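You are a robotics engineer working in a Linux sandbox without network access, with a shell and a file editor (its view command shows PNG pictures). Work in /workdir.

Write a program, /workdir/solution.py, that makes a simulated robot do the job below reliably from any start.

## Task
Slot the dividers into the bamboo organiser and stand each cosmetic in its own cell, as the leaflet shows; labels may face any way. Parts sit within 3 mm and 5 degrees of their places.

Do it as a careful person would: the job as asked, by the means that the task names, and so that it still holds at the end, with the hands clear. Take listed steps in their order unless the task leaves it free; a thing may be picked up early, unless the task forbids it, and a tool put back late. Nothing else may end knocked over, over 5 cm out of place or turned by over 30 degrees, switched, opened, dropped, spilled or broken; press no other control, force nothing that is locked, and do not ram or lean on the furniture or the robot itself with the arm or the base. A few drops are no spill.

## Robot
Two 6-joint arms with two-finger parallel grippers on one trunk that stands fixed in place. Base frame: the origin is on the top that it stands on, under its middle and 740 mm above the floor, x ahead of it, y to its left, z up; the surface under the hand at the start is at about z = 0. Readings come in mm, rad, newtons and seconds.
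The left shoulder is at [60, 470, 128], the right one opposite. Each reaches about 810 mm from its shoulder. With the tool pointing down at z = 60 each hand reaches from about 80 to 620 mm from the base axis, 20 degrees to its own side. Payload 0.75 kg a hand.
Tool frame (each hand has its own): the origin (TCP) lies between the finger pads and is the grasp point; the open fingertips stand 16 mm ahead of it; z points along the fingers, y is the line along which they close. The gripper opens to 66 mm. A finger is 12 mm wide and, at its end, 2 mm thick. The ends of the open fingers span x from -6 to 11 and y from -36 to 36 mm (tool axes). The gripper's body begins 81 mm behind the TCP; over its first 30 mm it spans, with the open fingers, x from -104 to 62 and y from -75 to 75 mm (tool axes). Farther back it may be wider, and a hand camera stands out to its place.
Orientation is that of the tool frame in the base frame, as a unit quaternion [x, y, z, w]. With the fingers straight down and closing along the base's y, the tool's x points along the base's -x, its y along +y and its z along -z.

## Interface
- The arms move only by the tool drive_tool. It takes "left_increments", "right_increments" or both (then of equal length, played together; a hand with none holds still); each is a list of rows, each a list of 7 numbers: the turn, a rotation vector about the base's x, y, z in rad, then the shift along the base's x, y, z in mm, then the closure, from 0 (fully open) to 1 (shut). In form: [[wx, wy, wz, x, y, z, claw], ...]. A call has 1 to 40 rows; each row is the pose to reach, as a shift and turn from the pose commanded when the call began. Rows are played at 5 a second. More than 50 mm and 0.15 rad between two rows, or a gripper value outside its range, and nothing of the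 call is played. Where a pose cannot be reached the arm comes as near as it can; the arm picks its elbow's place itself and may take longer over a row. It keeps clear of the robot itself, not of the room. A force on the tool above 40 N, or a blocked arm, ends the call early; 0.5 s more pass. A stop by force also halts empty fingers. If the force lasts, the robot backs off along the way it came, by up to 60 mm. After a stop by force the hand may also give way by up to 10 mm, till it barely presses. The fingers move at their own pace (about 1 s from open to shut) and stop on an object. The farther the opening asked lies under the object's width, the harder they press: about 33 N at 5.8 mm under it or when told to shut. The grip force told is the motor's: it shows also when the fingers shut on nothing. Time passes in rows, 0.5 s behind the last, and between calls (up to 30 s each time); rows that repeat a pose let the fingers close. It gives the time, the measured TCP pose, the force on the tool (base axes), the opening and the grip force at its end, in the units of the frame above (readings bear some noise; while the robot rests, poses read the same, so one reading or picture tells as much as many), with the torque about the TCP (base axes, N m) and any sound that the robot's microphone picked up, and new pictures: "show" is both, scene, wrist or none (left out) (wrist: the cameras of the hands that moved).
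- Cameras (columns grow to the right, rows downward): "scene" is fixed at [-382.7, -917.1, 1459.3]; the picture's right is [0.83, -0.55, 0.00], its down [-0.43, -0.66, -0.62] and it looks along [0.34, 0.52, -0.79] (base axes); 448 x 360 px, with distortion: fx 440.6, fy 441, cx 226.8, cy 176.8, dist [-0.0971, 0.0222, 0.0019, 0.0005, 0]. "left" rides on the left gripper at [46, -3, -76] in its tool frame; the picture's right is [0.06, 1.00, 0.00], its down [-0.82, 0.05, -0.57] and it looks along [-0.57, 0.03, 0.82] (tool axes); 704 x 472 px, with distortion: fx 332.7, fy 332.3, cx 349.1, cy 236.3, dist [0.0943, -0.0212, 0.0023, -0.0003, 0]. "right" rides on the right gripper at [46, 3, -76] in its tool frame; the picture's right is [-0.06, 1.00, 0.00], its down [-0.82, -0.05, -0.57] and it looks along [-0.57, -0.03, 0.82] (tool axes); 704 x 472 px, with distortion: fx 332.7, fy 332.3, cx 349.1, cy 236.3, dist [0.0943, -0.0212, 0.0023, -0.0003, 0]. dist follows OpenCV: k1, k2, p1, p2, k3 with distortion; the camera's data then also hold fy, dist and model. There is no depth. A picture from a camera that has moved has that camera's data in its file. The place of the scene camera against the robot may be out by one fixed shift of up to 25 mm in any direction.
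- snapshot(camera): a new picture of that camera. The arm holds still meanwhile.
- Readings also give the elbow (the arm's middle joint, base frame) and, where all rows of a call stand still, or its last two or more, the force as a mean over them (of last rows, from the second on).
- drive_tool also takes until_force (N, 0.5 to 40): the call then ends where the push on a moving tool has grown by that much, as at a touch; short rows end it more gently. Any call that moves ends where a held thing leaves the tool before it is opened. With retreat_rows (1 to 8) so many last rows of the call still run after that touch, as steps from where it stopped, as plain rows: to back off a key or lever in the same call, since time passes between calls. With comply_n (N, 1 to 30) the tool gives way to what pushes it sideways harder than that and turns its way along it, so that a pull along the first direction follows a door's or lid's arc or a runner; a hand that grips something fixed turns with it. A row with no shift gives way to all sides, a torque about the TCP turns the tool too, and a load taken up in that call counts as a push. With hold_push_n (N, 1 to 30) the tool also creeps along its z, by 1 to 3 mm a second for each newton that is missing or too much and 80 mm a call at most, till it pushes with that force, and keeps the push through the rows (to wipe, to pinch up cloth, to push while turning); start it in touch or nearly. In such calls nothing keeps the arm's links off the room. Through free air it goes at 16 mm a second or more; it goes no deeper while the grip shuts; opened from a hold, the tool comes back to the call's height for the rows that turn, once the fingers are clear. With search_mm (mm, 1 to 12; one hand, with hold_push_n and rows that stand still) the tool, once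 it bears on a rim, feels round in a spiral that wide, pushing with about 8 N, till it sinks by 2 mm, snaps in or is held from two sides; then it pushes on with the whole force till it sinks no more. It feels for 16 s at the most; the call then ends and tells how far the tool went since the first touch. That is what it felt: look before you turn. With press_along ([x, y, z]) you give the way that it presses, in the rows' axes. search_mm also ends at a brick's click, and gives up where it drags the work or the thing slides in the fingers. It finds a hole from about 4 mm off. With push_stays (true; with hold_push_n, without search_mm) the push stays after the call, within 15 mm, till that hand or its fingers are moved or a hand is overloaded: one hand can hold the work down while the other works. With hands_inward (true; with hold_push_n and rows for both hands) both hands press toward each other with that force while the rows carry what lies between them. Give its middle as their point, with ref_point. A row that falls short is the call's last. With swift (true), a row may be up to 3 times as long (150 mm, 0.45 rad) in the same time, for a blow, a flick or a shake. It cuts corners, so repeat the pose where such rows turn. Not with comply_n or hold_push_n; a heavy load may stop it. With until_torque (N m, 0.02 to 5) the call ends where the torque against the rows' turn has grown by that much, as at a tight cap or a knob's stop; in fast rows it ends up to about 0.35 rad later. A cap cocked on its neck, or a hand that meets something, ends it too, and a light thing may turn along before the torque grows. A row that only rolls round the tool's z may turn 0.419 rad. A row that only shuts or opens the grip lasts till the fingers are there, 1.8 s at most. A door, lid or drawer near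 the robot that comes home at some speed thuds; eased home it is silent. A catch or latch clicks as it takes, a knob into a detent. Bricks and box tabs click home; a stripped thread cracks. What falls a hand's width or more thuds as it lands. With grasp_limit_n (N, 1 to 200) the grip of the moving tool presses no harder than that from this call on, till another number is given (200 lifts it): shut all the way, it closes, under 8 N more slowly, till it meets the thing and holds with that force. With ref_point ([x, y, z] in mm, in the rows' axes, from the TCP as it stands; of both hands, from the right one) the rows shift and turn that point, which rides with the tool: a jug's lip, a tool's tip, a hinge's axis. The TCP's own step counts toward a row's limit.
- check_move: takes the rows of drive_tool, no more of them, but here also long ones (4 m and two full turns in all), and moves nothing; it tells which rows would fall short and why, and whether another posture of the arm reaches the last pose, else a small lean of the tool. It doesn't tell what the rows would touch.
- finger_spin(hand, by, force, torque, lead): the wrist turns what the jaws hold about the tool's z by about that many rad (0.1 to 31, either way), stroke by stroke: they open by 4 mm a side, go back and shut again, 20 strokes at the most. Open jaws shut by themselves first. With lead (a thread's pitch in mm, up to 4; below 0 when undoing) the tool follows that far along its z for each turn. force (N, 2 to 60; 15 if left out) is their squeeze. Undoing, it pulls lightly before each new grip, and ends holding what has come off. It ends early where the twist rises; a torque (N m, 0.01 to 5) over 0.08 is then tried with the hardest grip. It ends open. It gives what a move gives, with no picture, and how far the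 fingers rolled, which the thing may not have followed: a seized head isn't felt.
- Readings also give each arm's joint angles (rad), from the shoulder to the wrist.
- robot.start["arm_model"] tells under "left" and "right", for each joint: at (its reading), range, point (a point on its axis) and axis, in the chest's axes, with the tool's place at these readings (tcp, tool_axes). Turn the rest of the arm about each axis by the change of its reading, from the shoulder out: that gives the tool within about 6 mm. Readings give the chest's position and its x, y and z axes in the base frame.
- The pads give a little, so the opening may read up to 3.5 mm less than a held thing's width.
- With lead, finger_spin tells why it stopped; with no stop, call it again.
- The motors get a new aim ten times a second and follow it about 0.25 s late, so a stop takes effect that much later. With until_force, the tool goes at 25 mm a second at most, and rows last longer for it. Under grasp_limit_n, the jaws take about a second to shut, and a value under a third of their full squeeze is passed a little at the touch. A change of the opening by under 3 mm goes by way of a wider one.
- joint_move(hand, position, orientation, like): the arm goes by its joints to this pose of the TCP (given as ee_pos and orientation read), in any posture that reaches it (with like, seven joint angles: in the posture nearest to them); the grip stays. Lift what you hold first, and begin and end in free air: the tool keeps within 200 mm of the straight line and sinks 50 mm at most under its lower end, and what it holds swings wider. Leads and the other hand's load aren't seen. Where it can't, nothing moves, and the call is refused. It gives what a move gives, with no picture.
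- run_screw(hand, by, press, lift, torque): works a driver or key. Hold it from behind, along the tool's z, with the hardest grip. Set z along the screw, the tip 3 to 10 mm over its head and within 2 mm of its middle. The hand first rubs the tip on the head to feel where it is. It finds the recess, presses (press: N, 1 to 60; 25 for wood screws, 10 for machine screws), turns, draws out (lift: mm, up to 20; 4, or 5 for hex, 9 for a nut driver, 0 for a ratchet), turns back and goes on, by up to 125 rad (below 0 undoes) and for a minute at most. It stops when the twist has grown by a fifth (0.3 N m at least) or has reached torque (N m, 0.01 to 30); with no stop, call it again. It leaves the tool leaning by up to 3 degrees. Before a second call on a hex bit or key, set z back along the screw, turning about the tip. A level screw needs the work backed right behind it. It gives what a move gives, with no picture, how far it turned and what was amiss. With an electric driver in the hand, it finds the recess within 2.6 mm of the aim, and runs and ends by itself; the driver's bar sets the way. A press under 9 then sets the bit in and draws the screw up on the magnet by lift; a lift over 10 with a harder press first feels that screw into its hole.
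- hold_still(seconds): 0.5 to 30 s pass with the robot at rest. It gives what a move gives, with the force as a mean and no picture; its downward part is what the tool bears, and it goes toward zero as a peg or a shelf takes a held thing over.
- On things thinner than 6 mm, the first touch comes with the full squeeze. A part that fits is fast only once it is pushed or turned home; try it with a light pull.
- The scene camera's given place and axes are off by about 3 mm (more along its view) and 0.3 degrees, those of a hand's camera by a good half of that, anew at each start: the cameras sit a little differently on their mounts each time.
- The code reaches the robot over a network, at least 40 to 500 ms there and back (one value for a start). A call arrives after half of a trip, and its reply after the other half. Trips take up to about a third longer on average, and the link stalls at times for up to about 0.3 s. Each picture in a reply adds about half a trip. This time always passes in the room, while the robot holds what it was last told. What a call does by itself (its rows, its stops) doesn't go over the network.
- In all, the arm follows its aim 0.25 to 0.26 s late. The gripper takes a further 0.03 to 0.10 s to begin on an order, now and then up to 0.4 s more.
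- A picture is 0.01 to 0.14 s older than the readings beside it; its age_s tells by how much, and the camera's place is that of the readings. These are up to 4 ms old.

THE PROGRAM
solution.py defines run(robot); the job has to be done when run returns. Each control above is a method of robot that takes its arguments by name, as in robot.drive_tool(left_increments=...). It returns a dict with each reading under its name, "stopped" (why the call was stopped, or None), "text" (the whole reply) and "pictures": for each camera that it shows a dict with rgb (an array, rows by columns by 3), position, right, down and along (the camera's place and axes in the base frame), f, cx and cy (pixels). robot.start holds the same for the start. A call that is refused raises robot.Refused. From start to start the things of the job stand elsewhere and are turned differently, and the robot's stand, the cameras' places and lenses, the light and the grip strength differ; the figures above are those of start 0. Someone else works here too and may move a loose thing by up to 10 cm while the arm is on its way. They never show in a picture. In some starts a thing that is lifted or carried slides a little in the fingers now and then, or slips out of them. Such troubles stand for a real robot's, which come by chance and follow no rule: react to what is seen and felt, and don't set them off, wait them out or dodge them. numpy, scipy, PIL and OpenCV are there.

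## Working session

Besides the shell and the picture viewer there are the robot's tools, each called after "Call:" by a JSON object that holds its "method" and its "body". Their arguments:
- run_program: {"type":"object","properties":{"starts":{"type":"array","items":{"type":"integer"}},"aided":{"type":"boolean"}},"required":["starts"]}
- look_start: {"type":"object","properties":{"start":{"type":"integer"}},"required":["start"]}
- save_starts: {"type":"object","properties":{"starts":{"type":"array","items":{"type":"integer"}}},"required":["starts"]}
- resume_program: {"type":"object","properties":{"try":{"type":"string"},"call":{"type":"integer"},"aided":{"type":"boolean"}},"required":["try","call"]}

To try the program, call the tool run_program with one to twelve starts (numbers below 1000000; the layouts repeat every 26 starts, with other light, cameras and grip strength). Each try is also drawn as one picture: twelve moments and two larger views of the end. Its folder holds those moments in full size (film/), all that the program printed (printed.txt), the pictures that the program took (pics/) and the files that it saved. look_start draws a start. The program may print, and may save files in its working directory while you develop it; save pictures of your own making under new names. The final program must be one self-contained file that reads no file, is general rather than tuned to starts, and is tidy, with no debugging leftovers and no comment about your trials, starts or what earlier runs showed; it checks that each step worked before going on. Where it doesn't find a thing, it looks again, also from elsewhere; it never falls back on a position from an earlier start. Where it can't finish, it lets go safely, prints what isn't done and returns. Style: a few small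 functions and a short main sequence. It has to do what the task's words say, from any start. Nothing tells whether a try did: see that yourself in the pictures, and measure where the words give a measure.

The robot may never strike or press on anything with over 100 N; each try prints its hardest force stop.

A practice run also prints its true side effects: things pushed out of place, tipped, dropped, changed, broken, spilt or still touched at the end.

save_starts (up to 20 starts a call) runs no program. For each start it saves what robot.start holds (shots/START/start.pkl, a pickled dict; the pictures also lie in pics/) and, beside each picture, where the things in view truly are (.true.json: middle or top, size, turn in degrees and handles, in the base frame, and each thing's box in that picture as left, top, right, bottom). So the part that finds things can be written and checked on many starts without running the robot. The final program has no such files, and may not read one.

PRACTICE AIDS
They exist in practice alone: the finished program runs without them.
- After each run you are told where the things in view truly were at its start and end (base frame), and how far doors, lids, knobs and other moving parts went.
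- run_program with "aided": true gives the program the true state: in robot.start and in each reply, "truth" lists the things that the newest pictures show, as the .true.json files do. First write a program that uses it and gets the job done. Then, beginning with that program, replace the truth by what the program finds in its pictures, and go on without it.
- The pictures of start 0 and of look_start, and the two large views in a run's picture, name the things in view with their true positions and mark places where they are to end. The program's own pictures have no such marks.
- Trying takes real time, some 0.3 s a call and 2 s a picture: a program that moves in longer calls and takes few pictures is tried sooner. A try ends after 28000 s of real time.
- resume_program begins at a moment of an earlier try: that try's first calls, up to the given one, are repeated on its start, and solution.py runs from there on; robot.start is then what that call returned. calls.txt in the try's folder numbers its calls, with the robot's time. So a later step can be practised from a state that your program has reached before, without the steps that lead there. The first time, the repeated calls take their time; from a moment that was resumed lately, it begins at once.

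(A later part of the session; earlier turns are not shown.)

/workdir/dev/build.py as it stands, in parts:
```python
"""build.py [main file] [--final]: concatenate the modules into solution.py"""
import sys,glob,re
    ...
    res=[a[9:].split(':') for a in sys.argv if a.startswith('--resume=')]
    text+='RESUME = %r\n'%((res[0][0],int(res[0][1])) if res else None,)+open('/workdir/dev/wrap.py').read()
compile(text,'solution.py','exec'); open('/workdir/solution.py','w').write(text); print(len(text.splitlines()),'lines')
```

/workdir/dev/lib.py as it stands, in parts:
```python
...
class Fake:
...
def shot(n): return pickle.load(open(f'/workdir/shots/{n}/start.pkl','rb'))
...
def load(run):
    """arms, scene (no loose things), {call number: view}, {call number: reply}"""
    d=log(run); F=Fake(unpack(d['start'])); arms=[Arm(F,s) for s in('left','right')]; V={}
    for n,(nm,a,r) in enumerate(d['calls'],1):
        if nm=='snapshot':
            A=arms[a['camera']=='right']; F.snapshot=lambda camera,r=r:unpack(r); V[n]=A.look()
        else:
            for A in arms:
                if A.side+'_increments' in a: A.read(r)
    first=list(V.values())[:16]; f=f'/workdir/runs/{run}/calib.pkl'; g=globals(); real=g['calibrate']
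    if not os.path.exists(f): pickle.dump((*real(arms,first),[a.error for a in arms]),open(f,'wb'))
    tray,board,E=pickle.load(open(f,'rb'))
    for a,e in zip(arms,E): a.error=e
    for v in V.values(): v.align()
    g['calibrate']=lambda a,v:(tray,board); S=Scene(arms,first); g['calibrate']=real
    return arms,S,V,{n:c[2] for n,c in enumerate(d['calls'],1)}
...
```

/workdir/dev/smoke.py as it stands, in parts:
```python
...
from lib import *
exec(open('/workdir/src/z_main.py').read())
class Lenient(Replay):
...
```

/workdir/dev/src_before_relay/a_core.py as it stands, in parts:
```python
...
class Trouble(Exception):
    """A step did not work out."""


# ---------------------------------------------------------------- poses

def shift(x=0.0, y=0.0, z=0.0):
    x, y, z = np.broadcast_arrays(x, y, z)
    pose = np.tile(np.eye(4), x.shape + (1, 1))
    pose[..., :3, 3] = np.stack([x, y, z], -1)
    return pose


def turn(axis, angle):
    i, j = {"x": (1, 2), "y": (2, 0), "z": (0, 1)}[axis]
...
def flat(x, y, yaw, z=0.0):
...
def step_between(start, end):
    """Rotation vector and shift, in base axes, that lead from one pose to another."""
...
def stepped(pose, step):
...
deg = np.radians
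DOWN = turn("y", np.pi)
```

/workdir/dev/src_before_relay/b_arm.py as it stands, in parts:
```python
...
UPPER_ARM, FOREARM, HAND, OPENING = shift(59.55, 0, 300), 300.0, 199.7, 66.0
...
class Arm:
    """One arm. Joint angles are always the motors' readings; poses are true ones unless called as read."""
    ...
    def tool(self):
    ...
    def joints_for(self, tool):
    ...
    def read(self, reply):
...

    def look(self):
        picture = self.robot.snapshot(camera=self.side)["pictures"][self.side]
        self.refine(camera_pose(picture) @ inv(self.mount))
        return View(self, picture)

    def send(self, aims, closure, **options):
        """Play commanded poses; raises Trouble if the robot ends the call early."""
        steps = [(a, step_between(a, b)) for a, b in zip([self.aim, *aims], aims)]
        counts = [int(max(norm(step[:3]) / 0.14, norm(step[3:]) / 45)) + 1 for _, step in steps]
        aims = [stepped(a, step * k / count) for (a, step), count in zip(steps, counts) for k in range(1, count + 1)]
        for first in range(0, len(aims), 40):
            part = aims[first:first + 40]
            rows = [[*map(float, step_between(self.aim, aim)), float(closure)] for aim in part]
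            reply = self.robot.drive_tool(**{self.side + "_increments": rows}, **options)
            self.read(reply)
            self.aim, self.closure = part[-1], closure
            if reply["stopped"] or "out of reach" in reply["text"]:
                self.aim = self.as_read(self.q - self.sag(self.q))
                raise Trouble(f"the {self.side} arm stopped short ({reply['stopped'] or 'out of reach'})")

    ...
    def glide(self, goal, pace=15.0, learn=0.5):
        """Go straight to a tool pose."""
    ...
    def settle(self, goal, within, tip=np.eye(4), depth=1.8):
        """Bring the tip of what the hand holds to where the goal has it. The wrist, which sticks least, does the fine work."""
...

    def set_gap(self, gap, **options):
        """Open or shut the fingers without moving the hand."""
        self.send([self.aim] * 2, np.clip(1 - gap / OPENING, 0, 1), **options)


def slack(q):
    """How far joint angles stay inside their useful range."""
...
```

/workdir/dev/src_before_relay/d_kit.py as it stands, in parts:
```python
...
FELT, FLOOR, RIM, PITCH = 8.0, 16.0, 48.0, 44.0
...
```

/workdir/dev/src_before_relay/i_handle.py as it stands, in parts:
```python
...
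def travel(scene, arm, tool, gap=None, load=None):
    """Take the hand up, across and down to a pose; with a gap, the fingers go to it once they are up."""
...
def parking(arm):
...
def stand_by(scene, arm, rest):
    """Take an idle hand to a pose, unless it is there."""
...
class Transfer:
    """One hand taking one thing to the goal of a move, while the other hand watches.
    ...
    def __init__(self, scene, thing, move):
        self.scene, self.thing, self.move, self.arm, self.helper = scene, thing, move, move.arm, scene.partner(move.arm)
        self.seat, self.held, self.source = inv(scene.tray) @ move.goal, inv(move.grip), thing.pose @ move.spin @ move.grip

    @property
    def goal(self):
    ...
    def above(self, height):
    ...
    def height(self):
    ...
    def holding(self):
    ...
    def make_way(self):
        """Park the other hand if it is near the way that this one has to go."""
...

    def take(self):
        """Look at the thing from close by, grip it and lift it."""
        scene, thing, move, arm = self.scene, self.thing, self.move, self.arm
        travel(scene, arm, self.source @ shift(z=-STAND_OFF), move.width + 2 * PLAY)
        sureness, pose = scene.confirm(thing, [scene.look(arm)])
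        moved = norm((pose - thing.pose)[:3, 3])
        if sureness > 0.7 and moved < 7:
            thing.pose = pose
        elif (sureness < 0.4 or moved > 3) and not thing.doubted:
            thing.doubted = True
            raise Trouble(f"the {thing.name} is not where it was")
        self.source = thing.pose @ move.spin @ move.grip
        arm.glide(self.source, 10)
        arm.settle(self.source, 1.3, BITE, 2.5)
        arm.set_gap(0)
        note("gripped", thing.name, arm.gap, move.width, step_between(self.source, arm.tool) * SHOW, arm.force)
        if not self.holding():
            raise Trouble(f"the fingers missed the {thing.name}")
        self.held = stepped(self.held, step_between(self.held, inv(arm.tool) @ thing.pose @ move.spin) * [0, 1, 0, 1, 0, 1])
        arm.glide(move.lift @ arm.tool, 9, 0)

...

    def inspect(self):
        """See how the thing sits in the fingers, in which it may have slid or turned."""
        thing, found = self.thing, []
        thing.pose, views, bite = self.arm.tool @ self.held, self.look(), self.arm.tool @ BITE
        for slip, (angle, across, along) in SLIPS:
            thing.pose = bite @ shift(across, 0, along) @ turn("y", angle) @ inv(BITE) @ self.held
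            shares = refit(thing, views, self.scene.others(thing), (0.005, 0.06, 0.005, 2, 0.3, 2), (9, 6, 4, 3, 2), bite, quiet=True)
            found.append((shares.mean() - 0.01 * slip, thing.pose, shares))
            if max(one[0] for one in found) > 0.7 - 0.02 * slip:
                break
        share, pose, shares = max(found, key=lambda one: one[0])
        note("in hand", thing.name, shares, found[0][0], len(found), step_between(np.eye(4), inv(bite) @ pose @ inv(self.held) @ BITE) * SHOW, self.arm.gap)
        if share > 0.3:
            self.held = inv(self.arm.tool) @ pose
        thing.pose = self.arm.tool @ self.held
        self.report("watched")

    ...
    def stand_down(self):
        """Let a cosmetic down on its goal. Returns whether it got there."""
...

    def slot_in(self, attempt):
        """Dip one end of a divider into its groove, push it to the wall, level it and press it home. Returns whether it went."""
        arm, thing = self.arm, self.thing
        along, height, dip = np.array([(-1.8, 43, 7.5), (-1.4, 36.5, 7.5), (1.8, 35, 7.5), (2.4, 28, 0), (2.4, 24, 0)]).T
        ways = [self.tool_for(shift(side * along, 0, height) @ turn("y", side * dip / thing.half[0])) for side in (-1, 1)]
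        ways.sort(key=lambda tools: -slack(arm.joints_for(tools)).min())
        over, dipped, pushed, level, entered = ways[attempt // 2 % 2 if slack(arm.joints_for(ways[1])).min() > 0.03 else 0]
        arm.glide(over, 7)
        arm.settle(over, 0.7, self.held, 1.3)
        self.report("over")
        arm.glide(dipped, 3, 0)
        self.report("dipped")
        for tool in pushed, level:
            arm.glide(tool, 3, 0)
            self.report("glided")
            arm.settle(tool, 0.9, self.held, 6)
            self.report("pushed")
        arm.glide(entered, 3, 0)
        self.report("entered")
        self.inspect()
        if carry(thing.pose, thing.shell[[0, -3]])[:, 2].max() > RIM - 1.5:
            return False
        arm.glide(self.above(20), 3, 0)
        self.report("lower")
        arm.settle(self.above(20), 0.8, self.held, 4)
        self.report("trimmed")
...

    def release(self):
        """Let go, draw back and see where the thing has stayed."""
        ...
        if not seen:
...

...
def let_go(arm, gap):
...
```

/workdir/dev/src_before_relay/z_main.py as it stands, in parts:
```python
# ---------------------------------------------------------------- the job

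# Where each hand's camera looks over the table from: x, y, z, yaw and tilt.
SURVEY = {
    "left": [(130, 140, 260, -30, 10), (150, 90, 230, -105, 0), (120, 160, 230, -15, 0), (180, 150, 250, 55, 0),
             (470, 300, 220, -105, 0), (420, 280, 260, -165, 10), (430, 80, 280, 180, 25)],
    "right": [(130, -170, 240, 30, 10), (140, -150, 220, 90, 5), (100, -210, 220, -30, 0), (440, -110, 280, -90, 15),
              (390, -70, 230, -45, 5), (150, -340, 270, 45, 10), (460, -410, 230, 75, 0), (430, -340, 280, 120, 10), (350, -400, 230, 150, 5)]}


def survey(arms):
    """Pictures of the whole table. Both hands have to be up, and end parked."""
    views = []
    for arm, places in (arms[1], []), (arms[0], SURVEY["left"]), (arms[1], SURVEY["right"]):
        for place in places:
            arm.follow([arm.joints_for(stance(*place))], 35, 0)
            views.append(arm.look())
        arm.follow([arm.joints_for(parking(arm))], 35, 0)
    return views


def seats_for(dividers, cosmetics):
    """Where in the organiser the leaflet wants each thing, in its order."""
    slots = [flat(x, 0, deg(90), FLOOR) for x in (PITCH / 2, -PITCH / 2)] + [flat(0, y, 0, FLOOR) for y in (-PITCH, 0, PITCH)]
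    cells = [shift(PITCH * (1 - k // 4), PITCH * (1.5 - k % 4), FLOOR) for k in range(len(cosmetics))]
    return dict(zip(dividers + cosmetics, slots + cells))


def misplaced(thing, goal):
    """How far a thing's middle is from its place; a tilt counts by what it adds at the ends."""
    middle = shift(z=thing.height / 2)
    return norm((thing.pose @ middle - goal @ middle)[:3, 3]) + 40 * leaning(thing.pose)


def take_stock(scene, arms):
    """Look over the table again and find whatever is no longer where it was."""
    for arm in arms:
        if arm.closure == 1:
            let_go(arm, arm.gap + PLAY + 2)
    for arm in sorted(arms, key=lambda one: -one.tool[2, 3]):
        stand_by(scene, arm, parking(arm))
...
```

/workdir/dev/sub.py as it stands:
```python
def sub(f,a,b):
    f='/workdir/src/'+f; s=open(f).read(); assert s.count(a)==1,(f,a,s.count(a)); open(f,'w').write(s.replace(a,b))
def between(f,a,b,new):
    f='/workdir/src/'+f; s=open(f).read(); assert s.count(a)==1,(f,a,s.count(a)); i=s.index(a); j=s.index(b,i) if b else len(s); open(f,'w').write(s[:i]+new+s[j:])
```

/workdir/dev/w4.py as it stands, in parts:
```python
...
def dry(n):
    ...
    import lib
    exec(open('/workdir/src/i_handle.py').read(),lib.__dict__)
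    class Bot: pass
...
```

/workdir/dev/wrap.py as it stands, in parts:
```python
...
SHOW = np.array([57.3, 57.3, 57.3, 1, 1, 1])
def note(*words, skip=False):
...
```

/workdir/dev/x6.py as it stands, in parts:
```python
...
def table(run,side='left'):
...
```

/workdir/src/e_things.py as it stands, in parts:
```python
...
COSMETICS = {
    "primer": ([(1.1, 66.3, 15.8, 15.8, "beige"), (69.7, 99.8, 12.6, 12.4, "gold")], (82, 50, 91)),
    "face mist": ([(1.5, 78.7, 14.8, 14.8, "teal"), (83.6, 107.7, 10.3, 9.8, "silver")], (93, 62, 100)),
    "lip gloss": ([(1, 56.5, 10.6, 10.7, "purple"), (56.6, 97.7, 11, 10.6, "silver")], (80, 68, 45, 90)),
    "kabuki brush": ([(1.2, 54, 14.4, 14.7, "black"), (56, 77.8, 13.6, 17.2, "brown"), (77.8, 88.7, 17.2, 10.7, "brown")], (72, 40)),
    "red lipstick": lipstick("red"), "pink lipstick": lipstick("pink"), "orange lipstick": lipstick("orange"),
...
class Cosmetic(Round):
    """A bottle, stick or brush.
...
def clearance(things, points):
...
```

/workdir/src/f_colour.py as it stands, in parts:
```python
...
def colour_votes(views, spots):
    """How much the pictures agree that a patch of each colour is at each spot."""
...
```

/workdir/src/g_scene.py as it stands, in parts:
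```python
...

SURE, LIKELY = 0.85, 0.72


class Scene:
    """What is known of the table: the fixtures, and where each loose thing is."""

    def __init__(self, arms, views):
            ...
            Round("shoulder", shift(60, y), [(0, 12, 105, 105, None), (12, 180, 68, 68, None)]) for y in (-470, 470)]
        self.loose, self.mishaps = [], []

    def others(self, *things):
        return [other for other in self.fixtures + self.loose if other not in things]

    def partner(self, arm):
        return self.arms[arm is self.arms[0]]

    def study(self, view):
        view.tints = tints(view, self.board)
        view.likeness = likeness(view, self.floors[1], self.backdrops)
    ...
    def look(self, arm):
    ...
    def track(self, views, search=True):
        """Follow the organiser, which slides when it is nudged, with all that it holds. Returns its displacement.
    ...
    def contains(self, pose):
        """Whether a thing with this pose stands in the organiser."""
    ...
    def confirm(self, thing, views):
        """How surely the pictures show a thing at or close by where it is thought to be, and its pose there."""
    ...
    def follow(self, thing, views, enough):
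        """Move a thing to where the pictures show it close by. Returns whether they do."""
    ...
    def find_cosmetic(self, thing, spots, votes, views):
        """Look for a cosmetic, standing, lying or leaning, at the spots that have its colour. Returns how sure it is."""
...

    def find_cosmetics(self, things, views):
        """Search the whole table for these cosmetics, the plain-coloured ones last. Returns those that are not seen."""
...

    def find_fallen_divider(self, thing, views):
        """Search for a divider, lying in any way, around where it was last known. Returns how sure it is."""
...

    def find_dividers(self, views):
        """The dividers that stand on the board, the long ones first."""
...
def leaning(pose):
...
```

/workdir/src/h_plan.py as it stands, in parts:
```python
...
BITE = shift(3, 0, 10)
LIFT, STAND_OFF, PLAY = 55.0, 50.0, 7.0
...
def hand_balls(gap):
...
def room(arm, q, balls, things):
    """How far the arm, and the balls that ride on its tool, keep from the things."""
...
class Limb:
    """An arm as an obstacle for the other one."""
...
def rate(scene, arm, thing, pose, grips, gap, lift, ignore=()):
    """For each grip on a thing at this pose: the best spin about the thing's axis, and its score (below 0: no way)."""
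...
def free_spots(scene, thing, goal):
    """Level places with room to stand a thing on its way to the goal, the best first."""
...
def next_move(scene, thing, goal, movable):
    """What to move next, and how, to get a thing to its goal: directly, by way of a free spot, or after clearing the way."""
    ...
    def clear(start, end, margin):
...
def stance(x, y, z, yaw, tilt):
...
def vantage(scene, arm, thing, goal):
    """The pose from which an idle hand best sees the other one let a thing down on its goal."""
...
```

View /workdir/v/p.png

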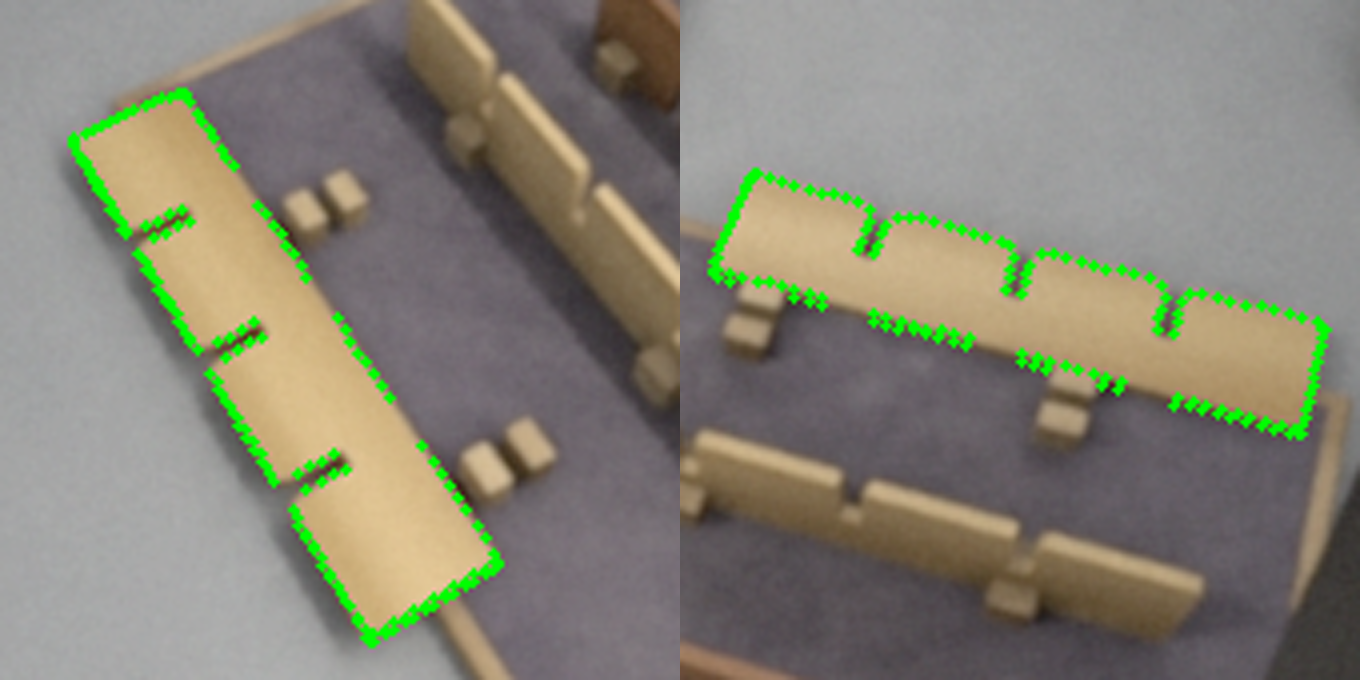

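```bash
cd /workdir/dev && export OMP_NUM_THREADS=1 OPENBLAS_NUM_THREADS=1 && python - <<'E'
from sub import *
sub('a_core.py','''    """A step did not work out."""
''','''    """A step did not work out."""


def attempt(step, *args):
    """Try a step, and say what went wrong if it did not work out. Returns whether it did."""
    try:
        step(*args)
    except Trouble as trouble:
        print("Trouble:", trouble)
        note("TROUBLE", trouble)
        return False
    return True
''')
sub('i_handle.py','''        self.seat, self.held, self.source = inv(scene.tray) @ move.goal, inv(move.grip), thing.pose @ move.spin @ move.grip

''','''        self.seat, self.held, self.origin, self.has_it = inv(scene.tray) @ move.goal, inv(move.grip), thing.pose, False

    @property
    def source(self):
        return self.thing.pose @ self.move.spin @ self.move.grip

''')
between('i_handle.py','    def take(self):','    def look(self):','''    def approach(self):
        travel(self.scene, self.arm, self.source @ shift(z=-STAND_OFF), self.move.width + 2 * PLAY)

    def verify(self):
        """Look at the thing from close by. In doubt it is searched for, and what that finds is then believed."""
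        thing = self.thing
        sureness, pose = self.scene.confirm(thing, [self.scene.look(self.arm)])
        moved = norm((pose - thing.pose)[:3, 3])
        if sureness > 0.7 and moved < 7:
            thing.pose = pose
        elif (sureness < 0.4 or moved > 3) and not thing.doubted:
            thing.doubted = True
            raise Trouble(f"the {thing.name} is not where it was")

    def grip(self):
        """Close on the thing. To pinch a divider by its edges, the fingertips go down to what it lies on."""
        thing, move, arm = self.thing, self.move, self.arm
        arm.glide(self.source, 10)
        arm.settle(self.source, 1.3, BITE, 2.5)
        if isinstance(thing, Divider) and move.width == thing.height:
            arm.glide(self.source @ shift(z=6.5), 3, 0)
        thing.doubted = False
        arm.set_gap(0)
        note("gripped", thing.name, arm.gap, move.width, step_between(self.source, arm.tool) * SHOW, arm.force)
        if not self.holding():
            raise Trouble(f"the fingers missed the {thing.name}")
        self.held = stepped(self.held, step_between(self.held, inv(arm.tool) @ thing.pose @ move.spin) * [0, 1, 0, 1, 0, 1])
        self.has_it = True

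    def pick_up(self):
        self.make_way()
        self.approach()
        self.verify()
        self.grip()
        self.arm.glide(self.move.lift @ self.arm.tool, 9, 0)

    def carry_to(self, tool):
        self.thing.pose = self.arm.tool @ self.held
        travel(self.scene, self.arm, tool, load=self.thing)
        self.thing.pose = self.arm.tool @ self.held

    def hand_to(self, taker):
        """Hold the thing out for the other hand, and let go once that has it."""
        self.carry_to(self.above(0))
        taker.approach()
        self.inspect([self.scene.look(arm) for arm in self.scene.arms])
        taker.grip()
        self.let_go()
        stand_by(self.scene, self.arm, parking(self.arm))

''')
sub('i_handle.py','''    def inspect(self):''','''    def inspect(self, views=None):''')
sub('i_handle.py','''self.held, self.look(), self.arm.tool @ BITE''','''self.held, views or self.look(), self.arm.tool @ BITE''')
sub('i_handle.py','''def slot_in(self, attempt):''','''def slot_in(self, count):''')
sub('i_handle.py','''ways[attempt // 2 % 2''','''ways[count // 2 % 2''')
between('i_handle.py','    def release(self):',None,'''    def let_go(self):
        self.has_it = False
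        back_out(self.arm, self.move.width + PLAY + 2)

    def put_in_place(self):
        """Bring the thing to its goal, let go, draw back and see where it has stayed."""
        scene, thing = self.scene, self.thing
        self.carry_to(self.above(LIFT))
        stand_by(scene, self.helper, vantage(scene, self.helper, thing, self.goal))
        for count in range(8):
            if not self.holding():
                raise Trouble(f"the {thing.name} has slipped out")
            self.inspect()
            if self.slot_in(count) if isinstance(thing, Divider) else self.stand_down():
                break
            note("BLOCKED")
            self.arm.glide(shift(z=LIFT - self.height()) @ self.arm.tool, 7, 0)
        else:
            raise Trouble(f"the {thing.name} does not go in")
        thing.pose = self.goal
        self.let_go()
        seen = scene.follow(thing, self.look(), 0.5)
        note("PLACED", thing.name, seen, step_between(self.goal, thing.pose) * SHOW)
        if not seen:
            raise Trouble(f"the {thing.name} has not stayed where it was put")

    def set_down(self, pose):
        """Leave the thing in some other pose than its goal."""
        spins, scores = rate(self.scene, self.arm, self.thing, pose, inv(self.held)[None], self.move.width + PLAY + 2, shift(z=LIFT))
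        if scores[0] < 0:
            raise Trouble(f"the {self.thing.name} cannot be set down there")
        self.carry_to(shift(z=LIFT) @ pose @ spins[0] @ inv(self.held))
        self.arm.glide(shift(z=1) @ pose @ spins[0] @ inv(self.held), 6)
        self.thing.pose = pose
        self.let_go()

    def give_up(self):
        """After trouble, set the thing down safely; if it has fallen it counts as missing."""
        scene, thing = self.scene, self.thing
        if self.holding():
            scene.mishaps.append(self.above(0))
            for pose in [self.origin] * (self.move.before is None) + free_spots(scene, thing, self.origin):
                if self.has_it and self.holding():
                    attempt(self.set_down, pose)
        if self.has_it:
            thing.pose = self.arm.tool @ self.held
            scene.loose.remove(thing)


def carry_out(scene, thing, move):
    """Make a move, after those that lead up to it."""
    legs = [Transfer(scene, thing, move)]
    while legs[0].move.before:
        legs.insert(0, Transfer(scene, thing, legs[0].move.before))
    scene.mishaps.append(legs[0].source)
    try:
        legs[0].pick_up()
        scene.mishaps.pop()
        for giver, taker in zip(legs, legs[1:]):
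            giver.hand_to(taker)
        legs[-1].put_in_place()
        scene.mishaps.clear()
    finally:
        for leg in legs:
            if leg.has_it:
                leg.give_up()


def back_out(arm, gap):
    arm.set_gap(gap)
    arm.glide(arm.tool @ shift(z=-STAND_OFF), 9, 0)


def withdraw(scene, arm):
    """Open a hand and park it, backing it out first if it is shut or hemmed in."""
    if arm.closure == 1 or not attempt(stand_by, scene, arm, parking(arm)):
        attempt(back_out, arm, arm.gap + PLAY + 2)
        stand_by(scene, arm, parking(arm))
''')
sub('g_scene.py','''        self.loose, self.mishaps = [], []

''','''        self.loose, self.mishaps = [], []
        self.things = self.find_dividers([self.study(view) for view in views]) + [Cosmetic(name) for name in COSMETICS]

    def goal(self, thing):
        return self.tray @ SEATS[self.things.index(thing)]

    def missing(self):
        return [thing for thing in self.things if thing not in self.others()]

''')
sub('g_scene.py','''SURE, LIKELY = 0.85, 0.72
''','''SURE, LIKELY = 0.85, 0.72
# Where in the organiser the leaflet wants the long dividers, the short ones and the cosmetics.
SEATS = ([flat(x, 0, deg(90), FLOOR) for x in (PITCH / 2, -PITCH / 2)] + [flat(0, y, 0, FLOOR) for y in (-PITCH, 0, PITCH)]
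         + [shift(PITCH * (1 - k // 4), PITCH * (1.5 - k % 4), FLOOR) for k in range(len(COSMETICS))])
''')
between('g_scene.py','    def find_cosmetics(','    def find_fallen_divider','''    def find_missing(self, views):
        """Search the table for whatever is missing, the plain-coloured cosmetics last."""
        for thing in self.missing():
            if isinstance(thing, Divider) and self.find_fallen_divider(thing, views) > 0.55:
                self.loose.append(thing)
        cosmetics = [thing for thing in self.missing() if isinstance(thing, Cosmetic)]
        if cosmetics:
            spots = np.moveaxis(np.mgrid[20:680:6.0, -540:480:6, 12:100:8], 0, -1)
            votes = colour_votes(views, spots) * (clearance(self.others(), spots) > 3)[..., None]
            for thing in sorted(cosmetics, key=lambda one: one.sections[1][4] in ("gold", "brown") or one.sections[0][4] == "white"):
                if self.find_cosmetic(thing, spots, votes, views) > LIKELY:
                    self.loose.append(thing)
        note("missing", [thing.name for thing in self.missing()])

''')
open('/workdir/src/z_main.py','w').write('''# ---------------------------------------------------------------- the job

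# Two rounds of places from which a hand's camera looks over the table: x, y to its own side, z, yaw and tilt.
ROUNDS = [[(130, 140, 260, -30, 10), (150, 90, 230, -105, 0), (120, 160, 230, -15, 0), (180, 150, 250, 55, 0),
           (470, 300, 220, -105, 0), (420, 280, 260, -165, 10), (430, 80, 280, 180, 25)],
          [(130, 170, 240, -30, 10), (140, 150, 220, -90, 5), (100, 210, 220, 30, 0), (440, 110, 280, 90, 15), (390, 70, 230, 45, 5),
           (150, 340, 270, -45, 10), (460, 410, 230, -75, 0), (430, 340, 280, -120, 10), (350, 400, 230, -150, 5)]]


def survey(arms, rounds):
    """Pictures of the whole table, each hand going one of the rounds. Both hands have to be up, and end parked."""
    views = []
    for arm, places in (arms[1], []), *zip(arms, rounds):
        for x, y, z, yaw, tilt in places:
            arm.follow([arm.joints_for(stance(x, -y * arm.sign, z, -yaw * arm.sign, tilt))], 35, 0)
            views.append(arm.look())
        arm.follow([arm.joints_for(parking(arm))], 35, 0)
    return views


def search(scene, views):
    """Find what is missing, if need be with more pictures from other places."""
    scene.find_missing(views)
    if scene.missing():
        scene.find_missing(views + [scene.study(view) for view in survey(scene.arms, ROUNDS[::-1])])


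def explore(arms):
    """Look over the table for the first time."""
    views = survey(arms, ROUNDS)
    try:
        scene = Scene(arms, views)
    except Trouble:
        views += survey(arms, ROUNDS[::-1])
        scene = Scene(arms, views)
    search(scene, views)
    return scene


def take_stock(scene):
    """Withdraw the hands, look over the table again and find whatever is no longer where it was."""
    for arm in sorted(scene.arms, key=lambda one: -one.tool[2, 3]):
        withdraw(scene, arm)
    views = [scene.study(view) for view in survey(scene.arms, ROUNDS)]
    scene.track(views)
    scene.loose = [thing for thing in scene.loose if scene.follow(thing, views, 0.5 if scene.contains(thing.pose) else 0.8)]
    note("gone", [thing.name for thing in scene.missing()])
    search(scene, views)
    note("offsets", np.array([(inv(scene.goal(thing)) @ thing.pose)[:2, 3] for thing in scene.loose if scene.contains(thing.pose)]).ravel())


def misplaced(scene, thing):
    """How far a thing's middle is from its place; a tilt counts by what it adds at the ends."""
    middle = shift(z=thing.height / 2)
    return norm((thing.pose @ middle - scene.goal(thing) @ middle)[:3, 3]) + 40 * leaning(thing.pose)


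def unfinished(scene, within):
    return [thing for thing in scene.things if thing in scene.missing() or misplaced(scene, thing) > within]


def next_thing(scene):
    """The next thing in the leaflet's order; one that keeps failing lets others of its step go first. None if all are spent."""
    todo = unfinished(scene, 2.0)
    step = [thing for thing in todo if thing.name == todo[0].name or isinstance(todo[0], Cosmetic)]
    return min((thing for thing in step if thing in scene.loose and thing.tries < 12), key=lambda one: one.tries // 4, default=None)


def work(scene):
    """Put things in their places for as long as that goes well. A divider that is in becomes a fixture."""
    while thing := next_thing(scene):
        thing.tries += 1
        movable = [one for one in unfinished(scene, 2.0) if isinstance(one, Cosmetic) and one in scene.loose]
        carry_out(scene, *next_move(scene, thing, scene.goal(thing), movable))
        if isinstance(thing, Divider) and misplaced(scene, thing) < 3:
            thing.pose = scene.goal(thing)
            scene.loose.remove(thing)
            scene.fixtures.append(thing)


def run(robot):
    try:
        scene = explore([Arm(robot, side) for side in ("left", "right")])
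    except Trouble as trouble:
        return print("Nothing is done:", trouble)
    for _ in range(20):
        attempt(work, scene)
        looked = attempt(take_stock, scene) or attempt(take_stock, scene)
        if not (looked and unfinished(scene, 2.3) and next_thing(scene)):
            break
    left = ", ".join(thing.name for thing in unfinished(scene, 3.0))
    print(f"Not done: {left}." if left else "Done.")
    note("worst", max(misplaced(scene, thing) for thing in scene.things if thing.pose is not None))
''')
sub('i_handle.py','''    scene.mishaps.append(legs[0].source)
''','''    note("MOVE", thing.name, [(leg.arm.side, int(leg.move.width)) for leg in legs], float(move.score), thing.pose[:3, 3], move.goal[:3, 3], np.degrees(leaning(np.array([thing.pose, legs[0].source @ DOWN, move.goal @ move.grip @ DOWN]))))
    scene.mishaps.append(legs[0].source)
''')
sub('b_arm.py','''np.clip(1 - gap / OPENING, 0, 1), **options)''','''np.clip(1 - gap / OPENING, 0, 1))''')
sub('b_arm.py','''def set_gap(self, gap, **options):''','''def set_gap(self, gap):''')
sub('b_arm.py','''def send(self, aims, closure, **options):''','''def send(self, aims, closure):''')
sub('b_arm.py','''rows}, **options)''','''rows})''')
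# dev tooling
s=open('lib.py').read()
s=s.replace("g['calibrate']=lambda a,v:(tray,board); S=Scene(arms,first); g['calibrate']=real","g['calibrate']=lambda a,v:(tray,board); S=Scene(arms,first); g['calibrate']=real; S.first=first")
open('lib.py','w').write(s)
s=open('build.py').read()
s=s.replace("+open('/workdir/dev/wrap.py').read()","+open('/workdir/dev/wrap.py').read()\n    for a in sys.argv:\n        if a.startswith('--hook='): text+=open('/workdir/dev/%s.py'%a[7:]).read()")
open('build.py','w').write(s)
open('drop.py','w').write('''

# ---- practice only: drop one divider on its way
_carry_to, _work = Transfer.carry_to, work
_STATE = {}


def _dropping(self, tool):
    if not _STATE:
        dice = np.random.default_rng(int(abs(_LOG.start["right_ee_pos"][0] * 10 + _LOG.start["left_ee_pos"][1] * 1000)))
        _STATE.update(k=int(dice.integers(1, 5)), frac=float(np.clip(dice.uniform(-0.1, 1.15), 0, 1)), n=0)
    _STATE["n"] += 1
    if _STATE["n"] != _STATE["k"]:
        return _carry_to(self, tool)
    arm = self.arm

    def cut(way, *rest):
        del arm.follow
        corners = np.vstack([arm.q, way]); t = _STATE["frac"] * (len(corners) - 1) * 0.999; i = int(t)
        arm.follow([*corners[1:i + 1], corners[i] + (t - i) * (corners[i + 1] - corners[i])], *rest)
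        arm.set_gap(arm.gap + 14); arm.set_gap(0)
        note("DROPPED", _STATE, arm.tool[:3, 3]); print("dropped", _STATE, arm.tool[:3, 3].round())
        raise Trouble("dropped")
    arm.follow = cut
    _carry_to(self, tool)


Transfer.carry_to = _dropping
_next_thing = next_thing


def next_thing(scene):
    thing = _next_thing(scene)
    if sum(isinstance(one, Divider) for one in scene.fixtures) >= _STATE.get("k", 9):
        raise SystemError("recovered")
    return thing
''')
E
cat > q18.py <<'E'
from lib import *
exec(open('/workdir/src/z_main.py').read())
for run in '018_start26','018_start27','018_start30','018_start32','018_start34','018_start36','018_start45','018_start49':
    arms,S,V,R=load(run); out=[]
    for rounds in ROUNDS,ROUNDS[::-1]:
      for arm,places in zip(arms,rounds):
        Q=[arm.joints_for(p) for p in [parking(arm)]+[stance(x,-y*arm.sign,z,-yaw*arm.sign,t) for x,y,z,yaw,t in places]+[parking(arm)]]
        o=S.partner(arm); L=Limb(o,o.joints_for(parking(o)))
        out.append(np.array([room(arm,np.linspace(a,b,25),hand_balls(66),S.others()+[L]).min() for a,b in zip(Q,Q[1:])]).min().round())
    print(run,S.tray[:2,3],out,slack(np.array(Q)).min())
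E
python q18.py; python smoke.py 018_start26 130 | tail -3
```

```text
018_start26 [296.02  16.19] [np.float64(36.0), np.float64(57.0), np.float64(-31.0), np.float64(36.0)] 0.34324968353207685
018_start27 [340.83  19.96] [np.float64(36.0), np.float64(57.0), np.float64(-33.0), np.float64(36.0)] 0.3306219501083013
018_start30 [300.8   69.79] [np.float64(36.0), np.float64(57.0), np.float64(20.0), np.float64(36.0)] 0.29053309531338045
018_start32 [295.58  70.05] [np.float64(36.0), np.float64(57.0), np.float64(22.0), np.float64(36.0)] 0.3201894292941805
018_start34 [294.54 -32.37] [np.float64(14.0), np.float64(57.0), np.float64(-83.0), np.float64(36.0)] 0.31599272976869885
018_start36 [294.96  66.76] [np.float64(36.0), np.float64(57.0), np.float64(17.0), np.float64(36.0)] 0.3253630821879051
018_start45 [339.25  70.84] [np.float64(36.0), np.float64(57.0), np.float64(20.0), np.float64(36.0)] 0.3310736521424874
018_start49 [295.66  21.72] [np.float64(36.0), np.float64(57.0), np.float64(-27.0), np.float64(36.0)] 0.3143730304389989
end at 130
```

```bash
cd /workdir/dev && export OMP_NUM_THREADS=1 OPENBLAS_NUM_THREADS=1 && cat > q18.py <<'E'
from lib import *
exec(open('/workdir/src/z_main.py').read())
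for run in '018_start34','018_start37','018_start46','018_start38','018_start47':
    arms,S,V,R=load(run); out=[]; print(run,S.tray[:2,3])
    for rounds in ROUNDS,ROUNDS[::-1]:
      for arm,places in zip(arms,rounds):
        Q=[arm.joints_for(p) for p in [parking(arm)]+[stance(x,-y*arm.sign,z,-yaw*arm.sign,t) for x,y,z,yaw,t in places]+[parking(arm)]]
        o=S.partner(arm); L=Limb(o,o.joints_for(parking(o))); L.name='limb'
        print('  ',arm.side,*['%d%s'%min((room(arm,np.linspace(a,b,25),hand_balls(66),[t]).min(),t.name[:2]) for t in S.others()+[L]) for a,b in zip(Q,Q[1:])])
E
python q18.py
```

```text
018_start34 [294.54 -32.37]
   left 13wa 35tr 17wa 17wa 41wa 44wa 44wa 13wa
   right 79tr 57tr 57tr 97tr 130le 106sh 94tu 94tu 91tu 91tu
   left 13wa 33wa -34wa -34wa 130le -82wa -82wa 15wa -5wa -5wa
   right 56tr 35tr 35tr 61tr 89le 89le 146le 132le
018_start37 [350.44  15.76]
   left 56tr 35tr 35tr 61tr 94wa 97wa 97wa 69wa
   right 79tr 57tr 57tr 97tr 147sh 106sh 78tu 78tu 78tu 78tu
   left 69wa 57tr 18wa 18wa 146sh -27wa -27wa 69wa 51wa 51wa
   right 56tr 35tr 35tr 61tr 114tr 136tu 150sh 131tu
018_start46 [343.24  70.29]
   left 56tr 35tr 35tr 61tr 114tr 121le 148sh 122wa
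   right 79tr 57tr 57tr 98tr 148sh 106sh 78tu 78tu 78tu 78tu
   left 79tr 57tr 57tr 68wa 145sh 24wa 24wa 123wa 105wa 105wa
   right 56tr 35tr 35tr 61tr 91tu 91tu 126tu 128tu
018_start38 [292.3   16.79]
   left 56tr 35tr 35tr 61tr 91wa 92le 93wa 64wa
   right 79tr 57tr 57tr 97tr 125le 106sh 78tu 78tu 78tu 78tu
   left 64wa 57tr 16wa 16wa 129le -32wa -32wa 65wa 45wa 45wa
   right 56tr 35tr 35tr 61tr 98le 98le 139le 125le
018_start47 [294.45  67.15]
   left 56tr 35tr 35tr 61tr 89le 89le 147wa 118wa
   right 79tr 57tr 57tr 97tr 136le 106sh 78tu 78tu 78tu 78tu
   left 79tr 57tr 57tr 69wa 138le 21wa 21wa 119wa 101wa 101wa
   right 56tr 35tr 35tr 61tr 94tu 94tu 128tu 128tu
```

```bash
cd /workdir/dev && export OMP_NUM_THREADS=1 OPENBLAS_NUM_THREADS=1 && python - <<'E'
from sub import *
between('z_main.py','# Two rounds of','def search','''# Places from which the left and the right camera look over the table: x, y, z, yaw and tilt.
USUAL = [[(130, 140, 260, -30, 10), (150, 90, 230, -105, 0), (120, 160, 230, -15, 0), (180, 150, 250, 55, 0),
          (470, 300, 220, -105, 0), (420, 280, 260, -165, 10), (430, 80, 280, 180, 25)],
         [(130, -170, 240, 30, 10), (140, -150, 220, 90, 5), (100, -210, 220, -30, 0), (440, -110, 280, -90, 15), (390, -70, 230, -45, 5),
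          (150, -340, 270, 45, 10), (460, -410, 230, 75, 0), (430, -340, 280, 120, 10), (350, -400, 230, 150, 5)]]
ELSEWHERE = [[(280, 250, 240, 0, 0), (400, 110, 280, 70, 15), (260, 30, 230, 15, 0), (280, 60, 250, -70, 10), (300, 230, 250, -140, 5)],
             [(260, -300, 250, 0, 0), (200, -120, 250, -50, 0), (290, -80, 250, 60, 10), (430, -80, 280, 170, 20), (420, -250, 260, 165, 10),
              (300, -330, 250, 90, 0)]]


def survey(arms, places):
    """Pictures of the whole table. Both hands have to be up, and end parked."""
    views = []
    for arm, stops in (arms[1], []), *zip(arms, places):
        for stop in stops:
            arm.follow([arm.joints_for(stance(*stop))], 35, 0)
            views.append(arm.look())
        arm.follow([arm.joints_for(parking(arm))], 35, 0)
    return views


''')
s=open('/workdir/src/z_main.py').read().replace('ROUNDS[::-1]','ELSEWHERE').replace('ROUNDS','USUAL'); open('/workdir/src/z_main.py','w').write(s)
E
sed -i 's/for rounds in ROUNDS,ROUNDS\[::-1\]/for rounds in ELSEWHERE,/; s/stance(x,-y\*arm.sign,z,-yaw\*arm.sign,t)/stance(x,y,z,yaw,t)/; s/print(.  .,arm.side,/print("  ",arm.side,slack(np.array(Q)).min().round(2),/' q18.py; python q18.py; cd ..; python dev/build.py --hook=drop
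```

```text
018_start34 [294.54 -32.37]
   left 0.03 8wa 8wa 128wa 140tr 29wa 13wa
   right -0.17 149tu 114tr 114tr 144sh 144le 155le 149tu
018_start37 [350.44  15.76]
   left 0.02 63wa 63wa 140tr 140tr 82wa 69wa
   right -0.03 131tu 114tr 114tr 147sh 147sh 137tu 129tu
018_start46 [343.24  70.29]
   left 0.06 114wa 114wa 140tr 140tr 135wa 122wa
   right 0.01 118tu 114tr 114tr 148sh 143tu 106tu 106tu
018_start38 [292.3   16.79]
   left 0.04 58wa 58wa 140tr 140tr 79wa 64wa
   right -0.17 131tu 114tr 114tr 143sh 138le 135tu 128tu
018_start47 [294.45  67.15]
   left 0.02 112wa 112wa 140tr 140tr 131wa 118wa
   right -0.17 111tu 111tu 114tr 138tu 138tu 107tu 107tu
1644 lines
```

```bash
cd /workdir/dev && export OMP_NUM_THREADS=1 OPENBLAS_NUM_THREADS=1 && cat > q19.py <<'E'
from lib import *
exec(open('/workdir/src/z_main.py').read())
F=Fake(shot(0)); arms=[Arm(F,s) for s in('left','right')]
for arm,places in zip(arms,ELSEWHERE):
    for p in places: q=arm.joints_for(stance(*p)); print(arm.side,p,q,slack(q).round(2))
E
python - <<'E'
from sub import *
between('z_main.py','ELSEWHERE = ','\n\ndef survey','''ELSEWHERE = [[(300, 230, 240, 0, 0), (420, 110, 260, 50, 5), (260, 30, 230, 15, 0), (280, 60, 250, -70, 10), (300, 230, 250, -140, 5)],
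             [(260, -300, 250, 0, 0), (200, -120, 250, -50, 0), (290, -80, 250, 60, 10), (430, -80, 260, 150, 5), (420, -250, 260, 165, 10),
              (300, -330, 250, 90, 0)]]
''')
E
python q19.py
```

```text
left (300, 230, 240, 0, 0) [ 0.79 -0.07  1.61 -0.    1.6   0.79] 0.53
left (420, 110, 260, 50, 5) [0.75 0.8  0.2  0.1  2.14 1.68] -0.16
left (260, 30, 230, 15, 0) [ 1.14  0.47  0.89 -0.    1.78  1.41] 0.35
left (280, 60, 250, -70, 10) [ 1.09  0.6   0.61 -0.03  2.1  -0.15] 0.03
left (300, 230, 250, -140, 5) [ 0.84 -0.07  1.58 -0.09  1.63 -1.61] 0.5
right (260, -300, 250, 0, 0) [ 0.7  -0.32  1.83 -0.    1.63  0.7 ] 0.5
right (200, -120, 250, -50, 0) [ 1.19  0.06  1.42 -0.    1.66  2.06] 0.47
right (290, -80, 250, 60, 10) [ 1.04  0.52  0.75 -0.    2.04 -0.01] 0.09
right (430, -80, 260, 150, 5) [ 0.84  0.82  0.2  -0.1   2.11 -1.83] -0.16
right (420, -250, 260, 165, 10) [ 0.61  0.14  1.29 -0.13  1.59 -2.28] 0.54
right (300, -330, 250, 90, 0) [ 0.53 -0.27  1.78  0.    1.63 -1.04] 0.5
```

```bash
cd /workdir/dev && export OMP_NUM_THREADS=1 OPENBLAS_NUM_THREADS=1 && python - <<'E'
from sub import *
between('z_main.py','ELSEWHERE = ','\n\ndef survey','''ELSEWHERE = [[(300, 190, 240, 0, 0), (400, 140, 250, 110, 15), (260, 30, 230, 15, 0), (260, 80, 230, -70, 5), (300, 200, 250, -140, 5)],
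             [(260, -300, 250, 0, 0), (200, -120, 250, -50, 0), (270, -100, 240, 60, 5), (390, -120, 250, 150, 15), (420, -250, 260, 165, 10),
              (300, -330, 250, 90, 0)]]
''')
E
python q19.py; python q18.py; cd ..; python dev/build.py --hook=drop
```

```text
left (300, 190, 240, 0, 0) [ 0.86  0.03  1.49 -0.    1.62  0.86] 0.51
left (400, 140, 250, 110, 15) [0.72 0.24 1.2  0.13 1.47 2.64] 0.31
left (260, 30, 230, 15, 0) [ 1.14  0.47  0.89 -0.    1.78  1.41] 0.35
left (260, 80, 230, -70, 5) [ 1.1   0.35  1.09 -0.01  1.79 -0.12] 0.34
left (300, 200, 250, -140, 5) [ 0.89  0.01  1.49 -0.09  1.64 -1.56] 0.49
right (260, -300, 250, 0, 0) [ 0.7  -0.32  1.83 -0.    1.63  0.7 ] 0.5
right (200, -120, 250, -50, 0) [ 1.19  0.06  1.42 -0.    1.66  2.06] 0.47
right (270, -100, 240, 60, 5) [1.05 0.3  1.13 0.   1.8  0.01] 0.33
right (390, -120, 250, 150, 15) [ 0.92  0.43  0.91 -0.26  1.76 -1.75] 0.37
right (420, -250, 260, 165, 10) [ 0.61  0.14  1.29 -0.13  1.59 -2.28] 0.54
right (300, -330, 250, 90, 0) [ 0.53 -0.27  1.78  0.    1.63 -1.04] 0.5
018_start34 [294.54 -32.37]
   left 0.33 13wa 53wa 86wa 131tr 49wa 13wa
   right 0.32 149tu 114tr 114tr 150sh 150sh 155le 149tu
018_start37 [350.44  15.76]
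   left 0.31 69wa 107wa 139wa 132tr 101wa 69wa
   right 0.33 131tu 114tr 114tr 152tr 152sh 137tu 129tu
018_start46 [343.24  70.29]
   left 0.33 122wa 158sh 140tr 132tr 136tr 122wa
   right 0.34 118tu 114tr 114tr 152tr 143tu 106tu 106tu
018_start38 [292.3   16.79]
   left 0.36 64wa 103wa 136wa 132tr 98wa 64wa
   right 0.34 131tu 114tr 114tr 149sh 148le 135tu 128tu
018_start47 [294.45  67.15]
   left 0.32 118wa 157wa 140tr 132tr 136tr 118wa
   right 0.36 111tu 111tu 114tr 151sh 146tu 107tu 107tu
1644 lines
```

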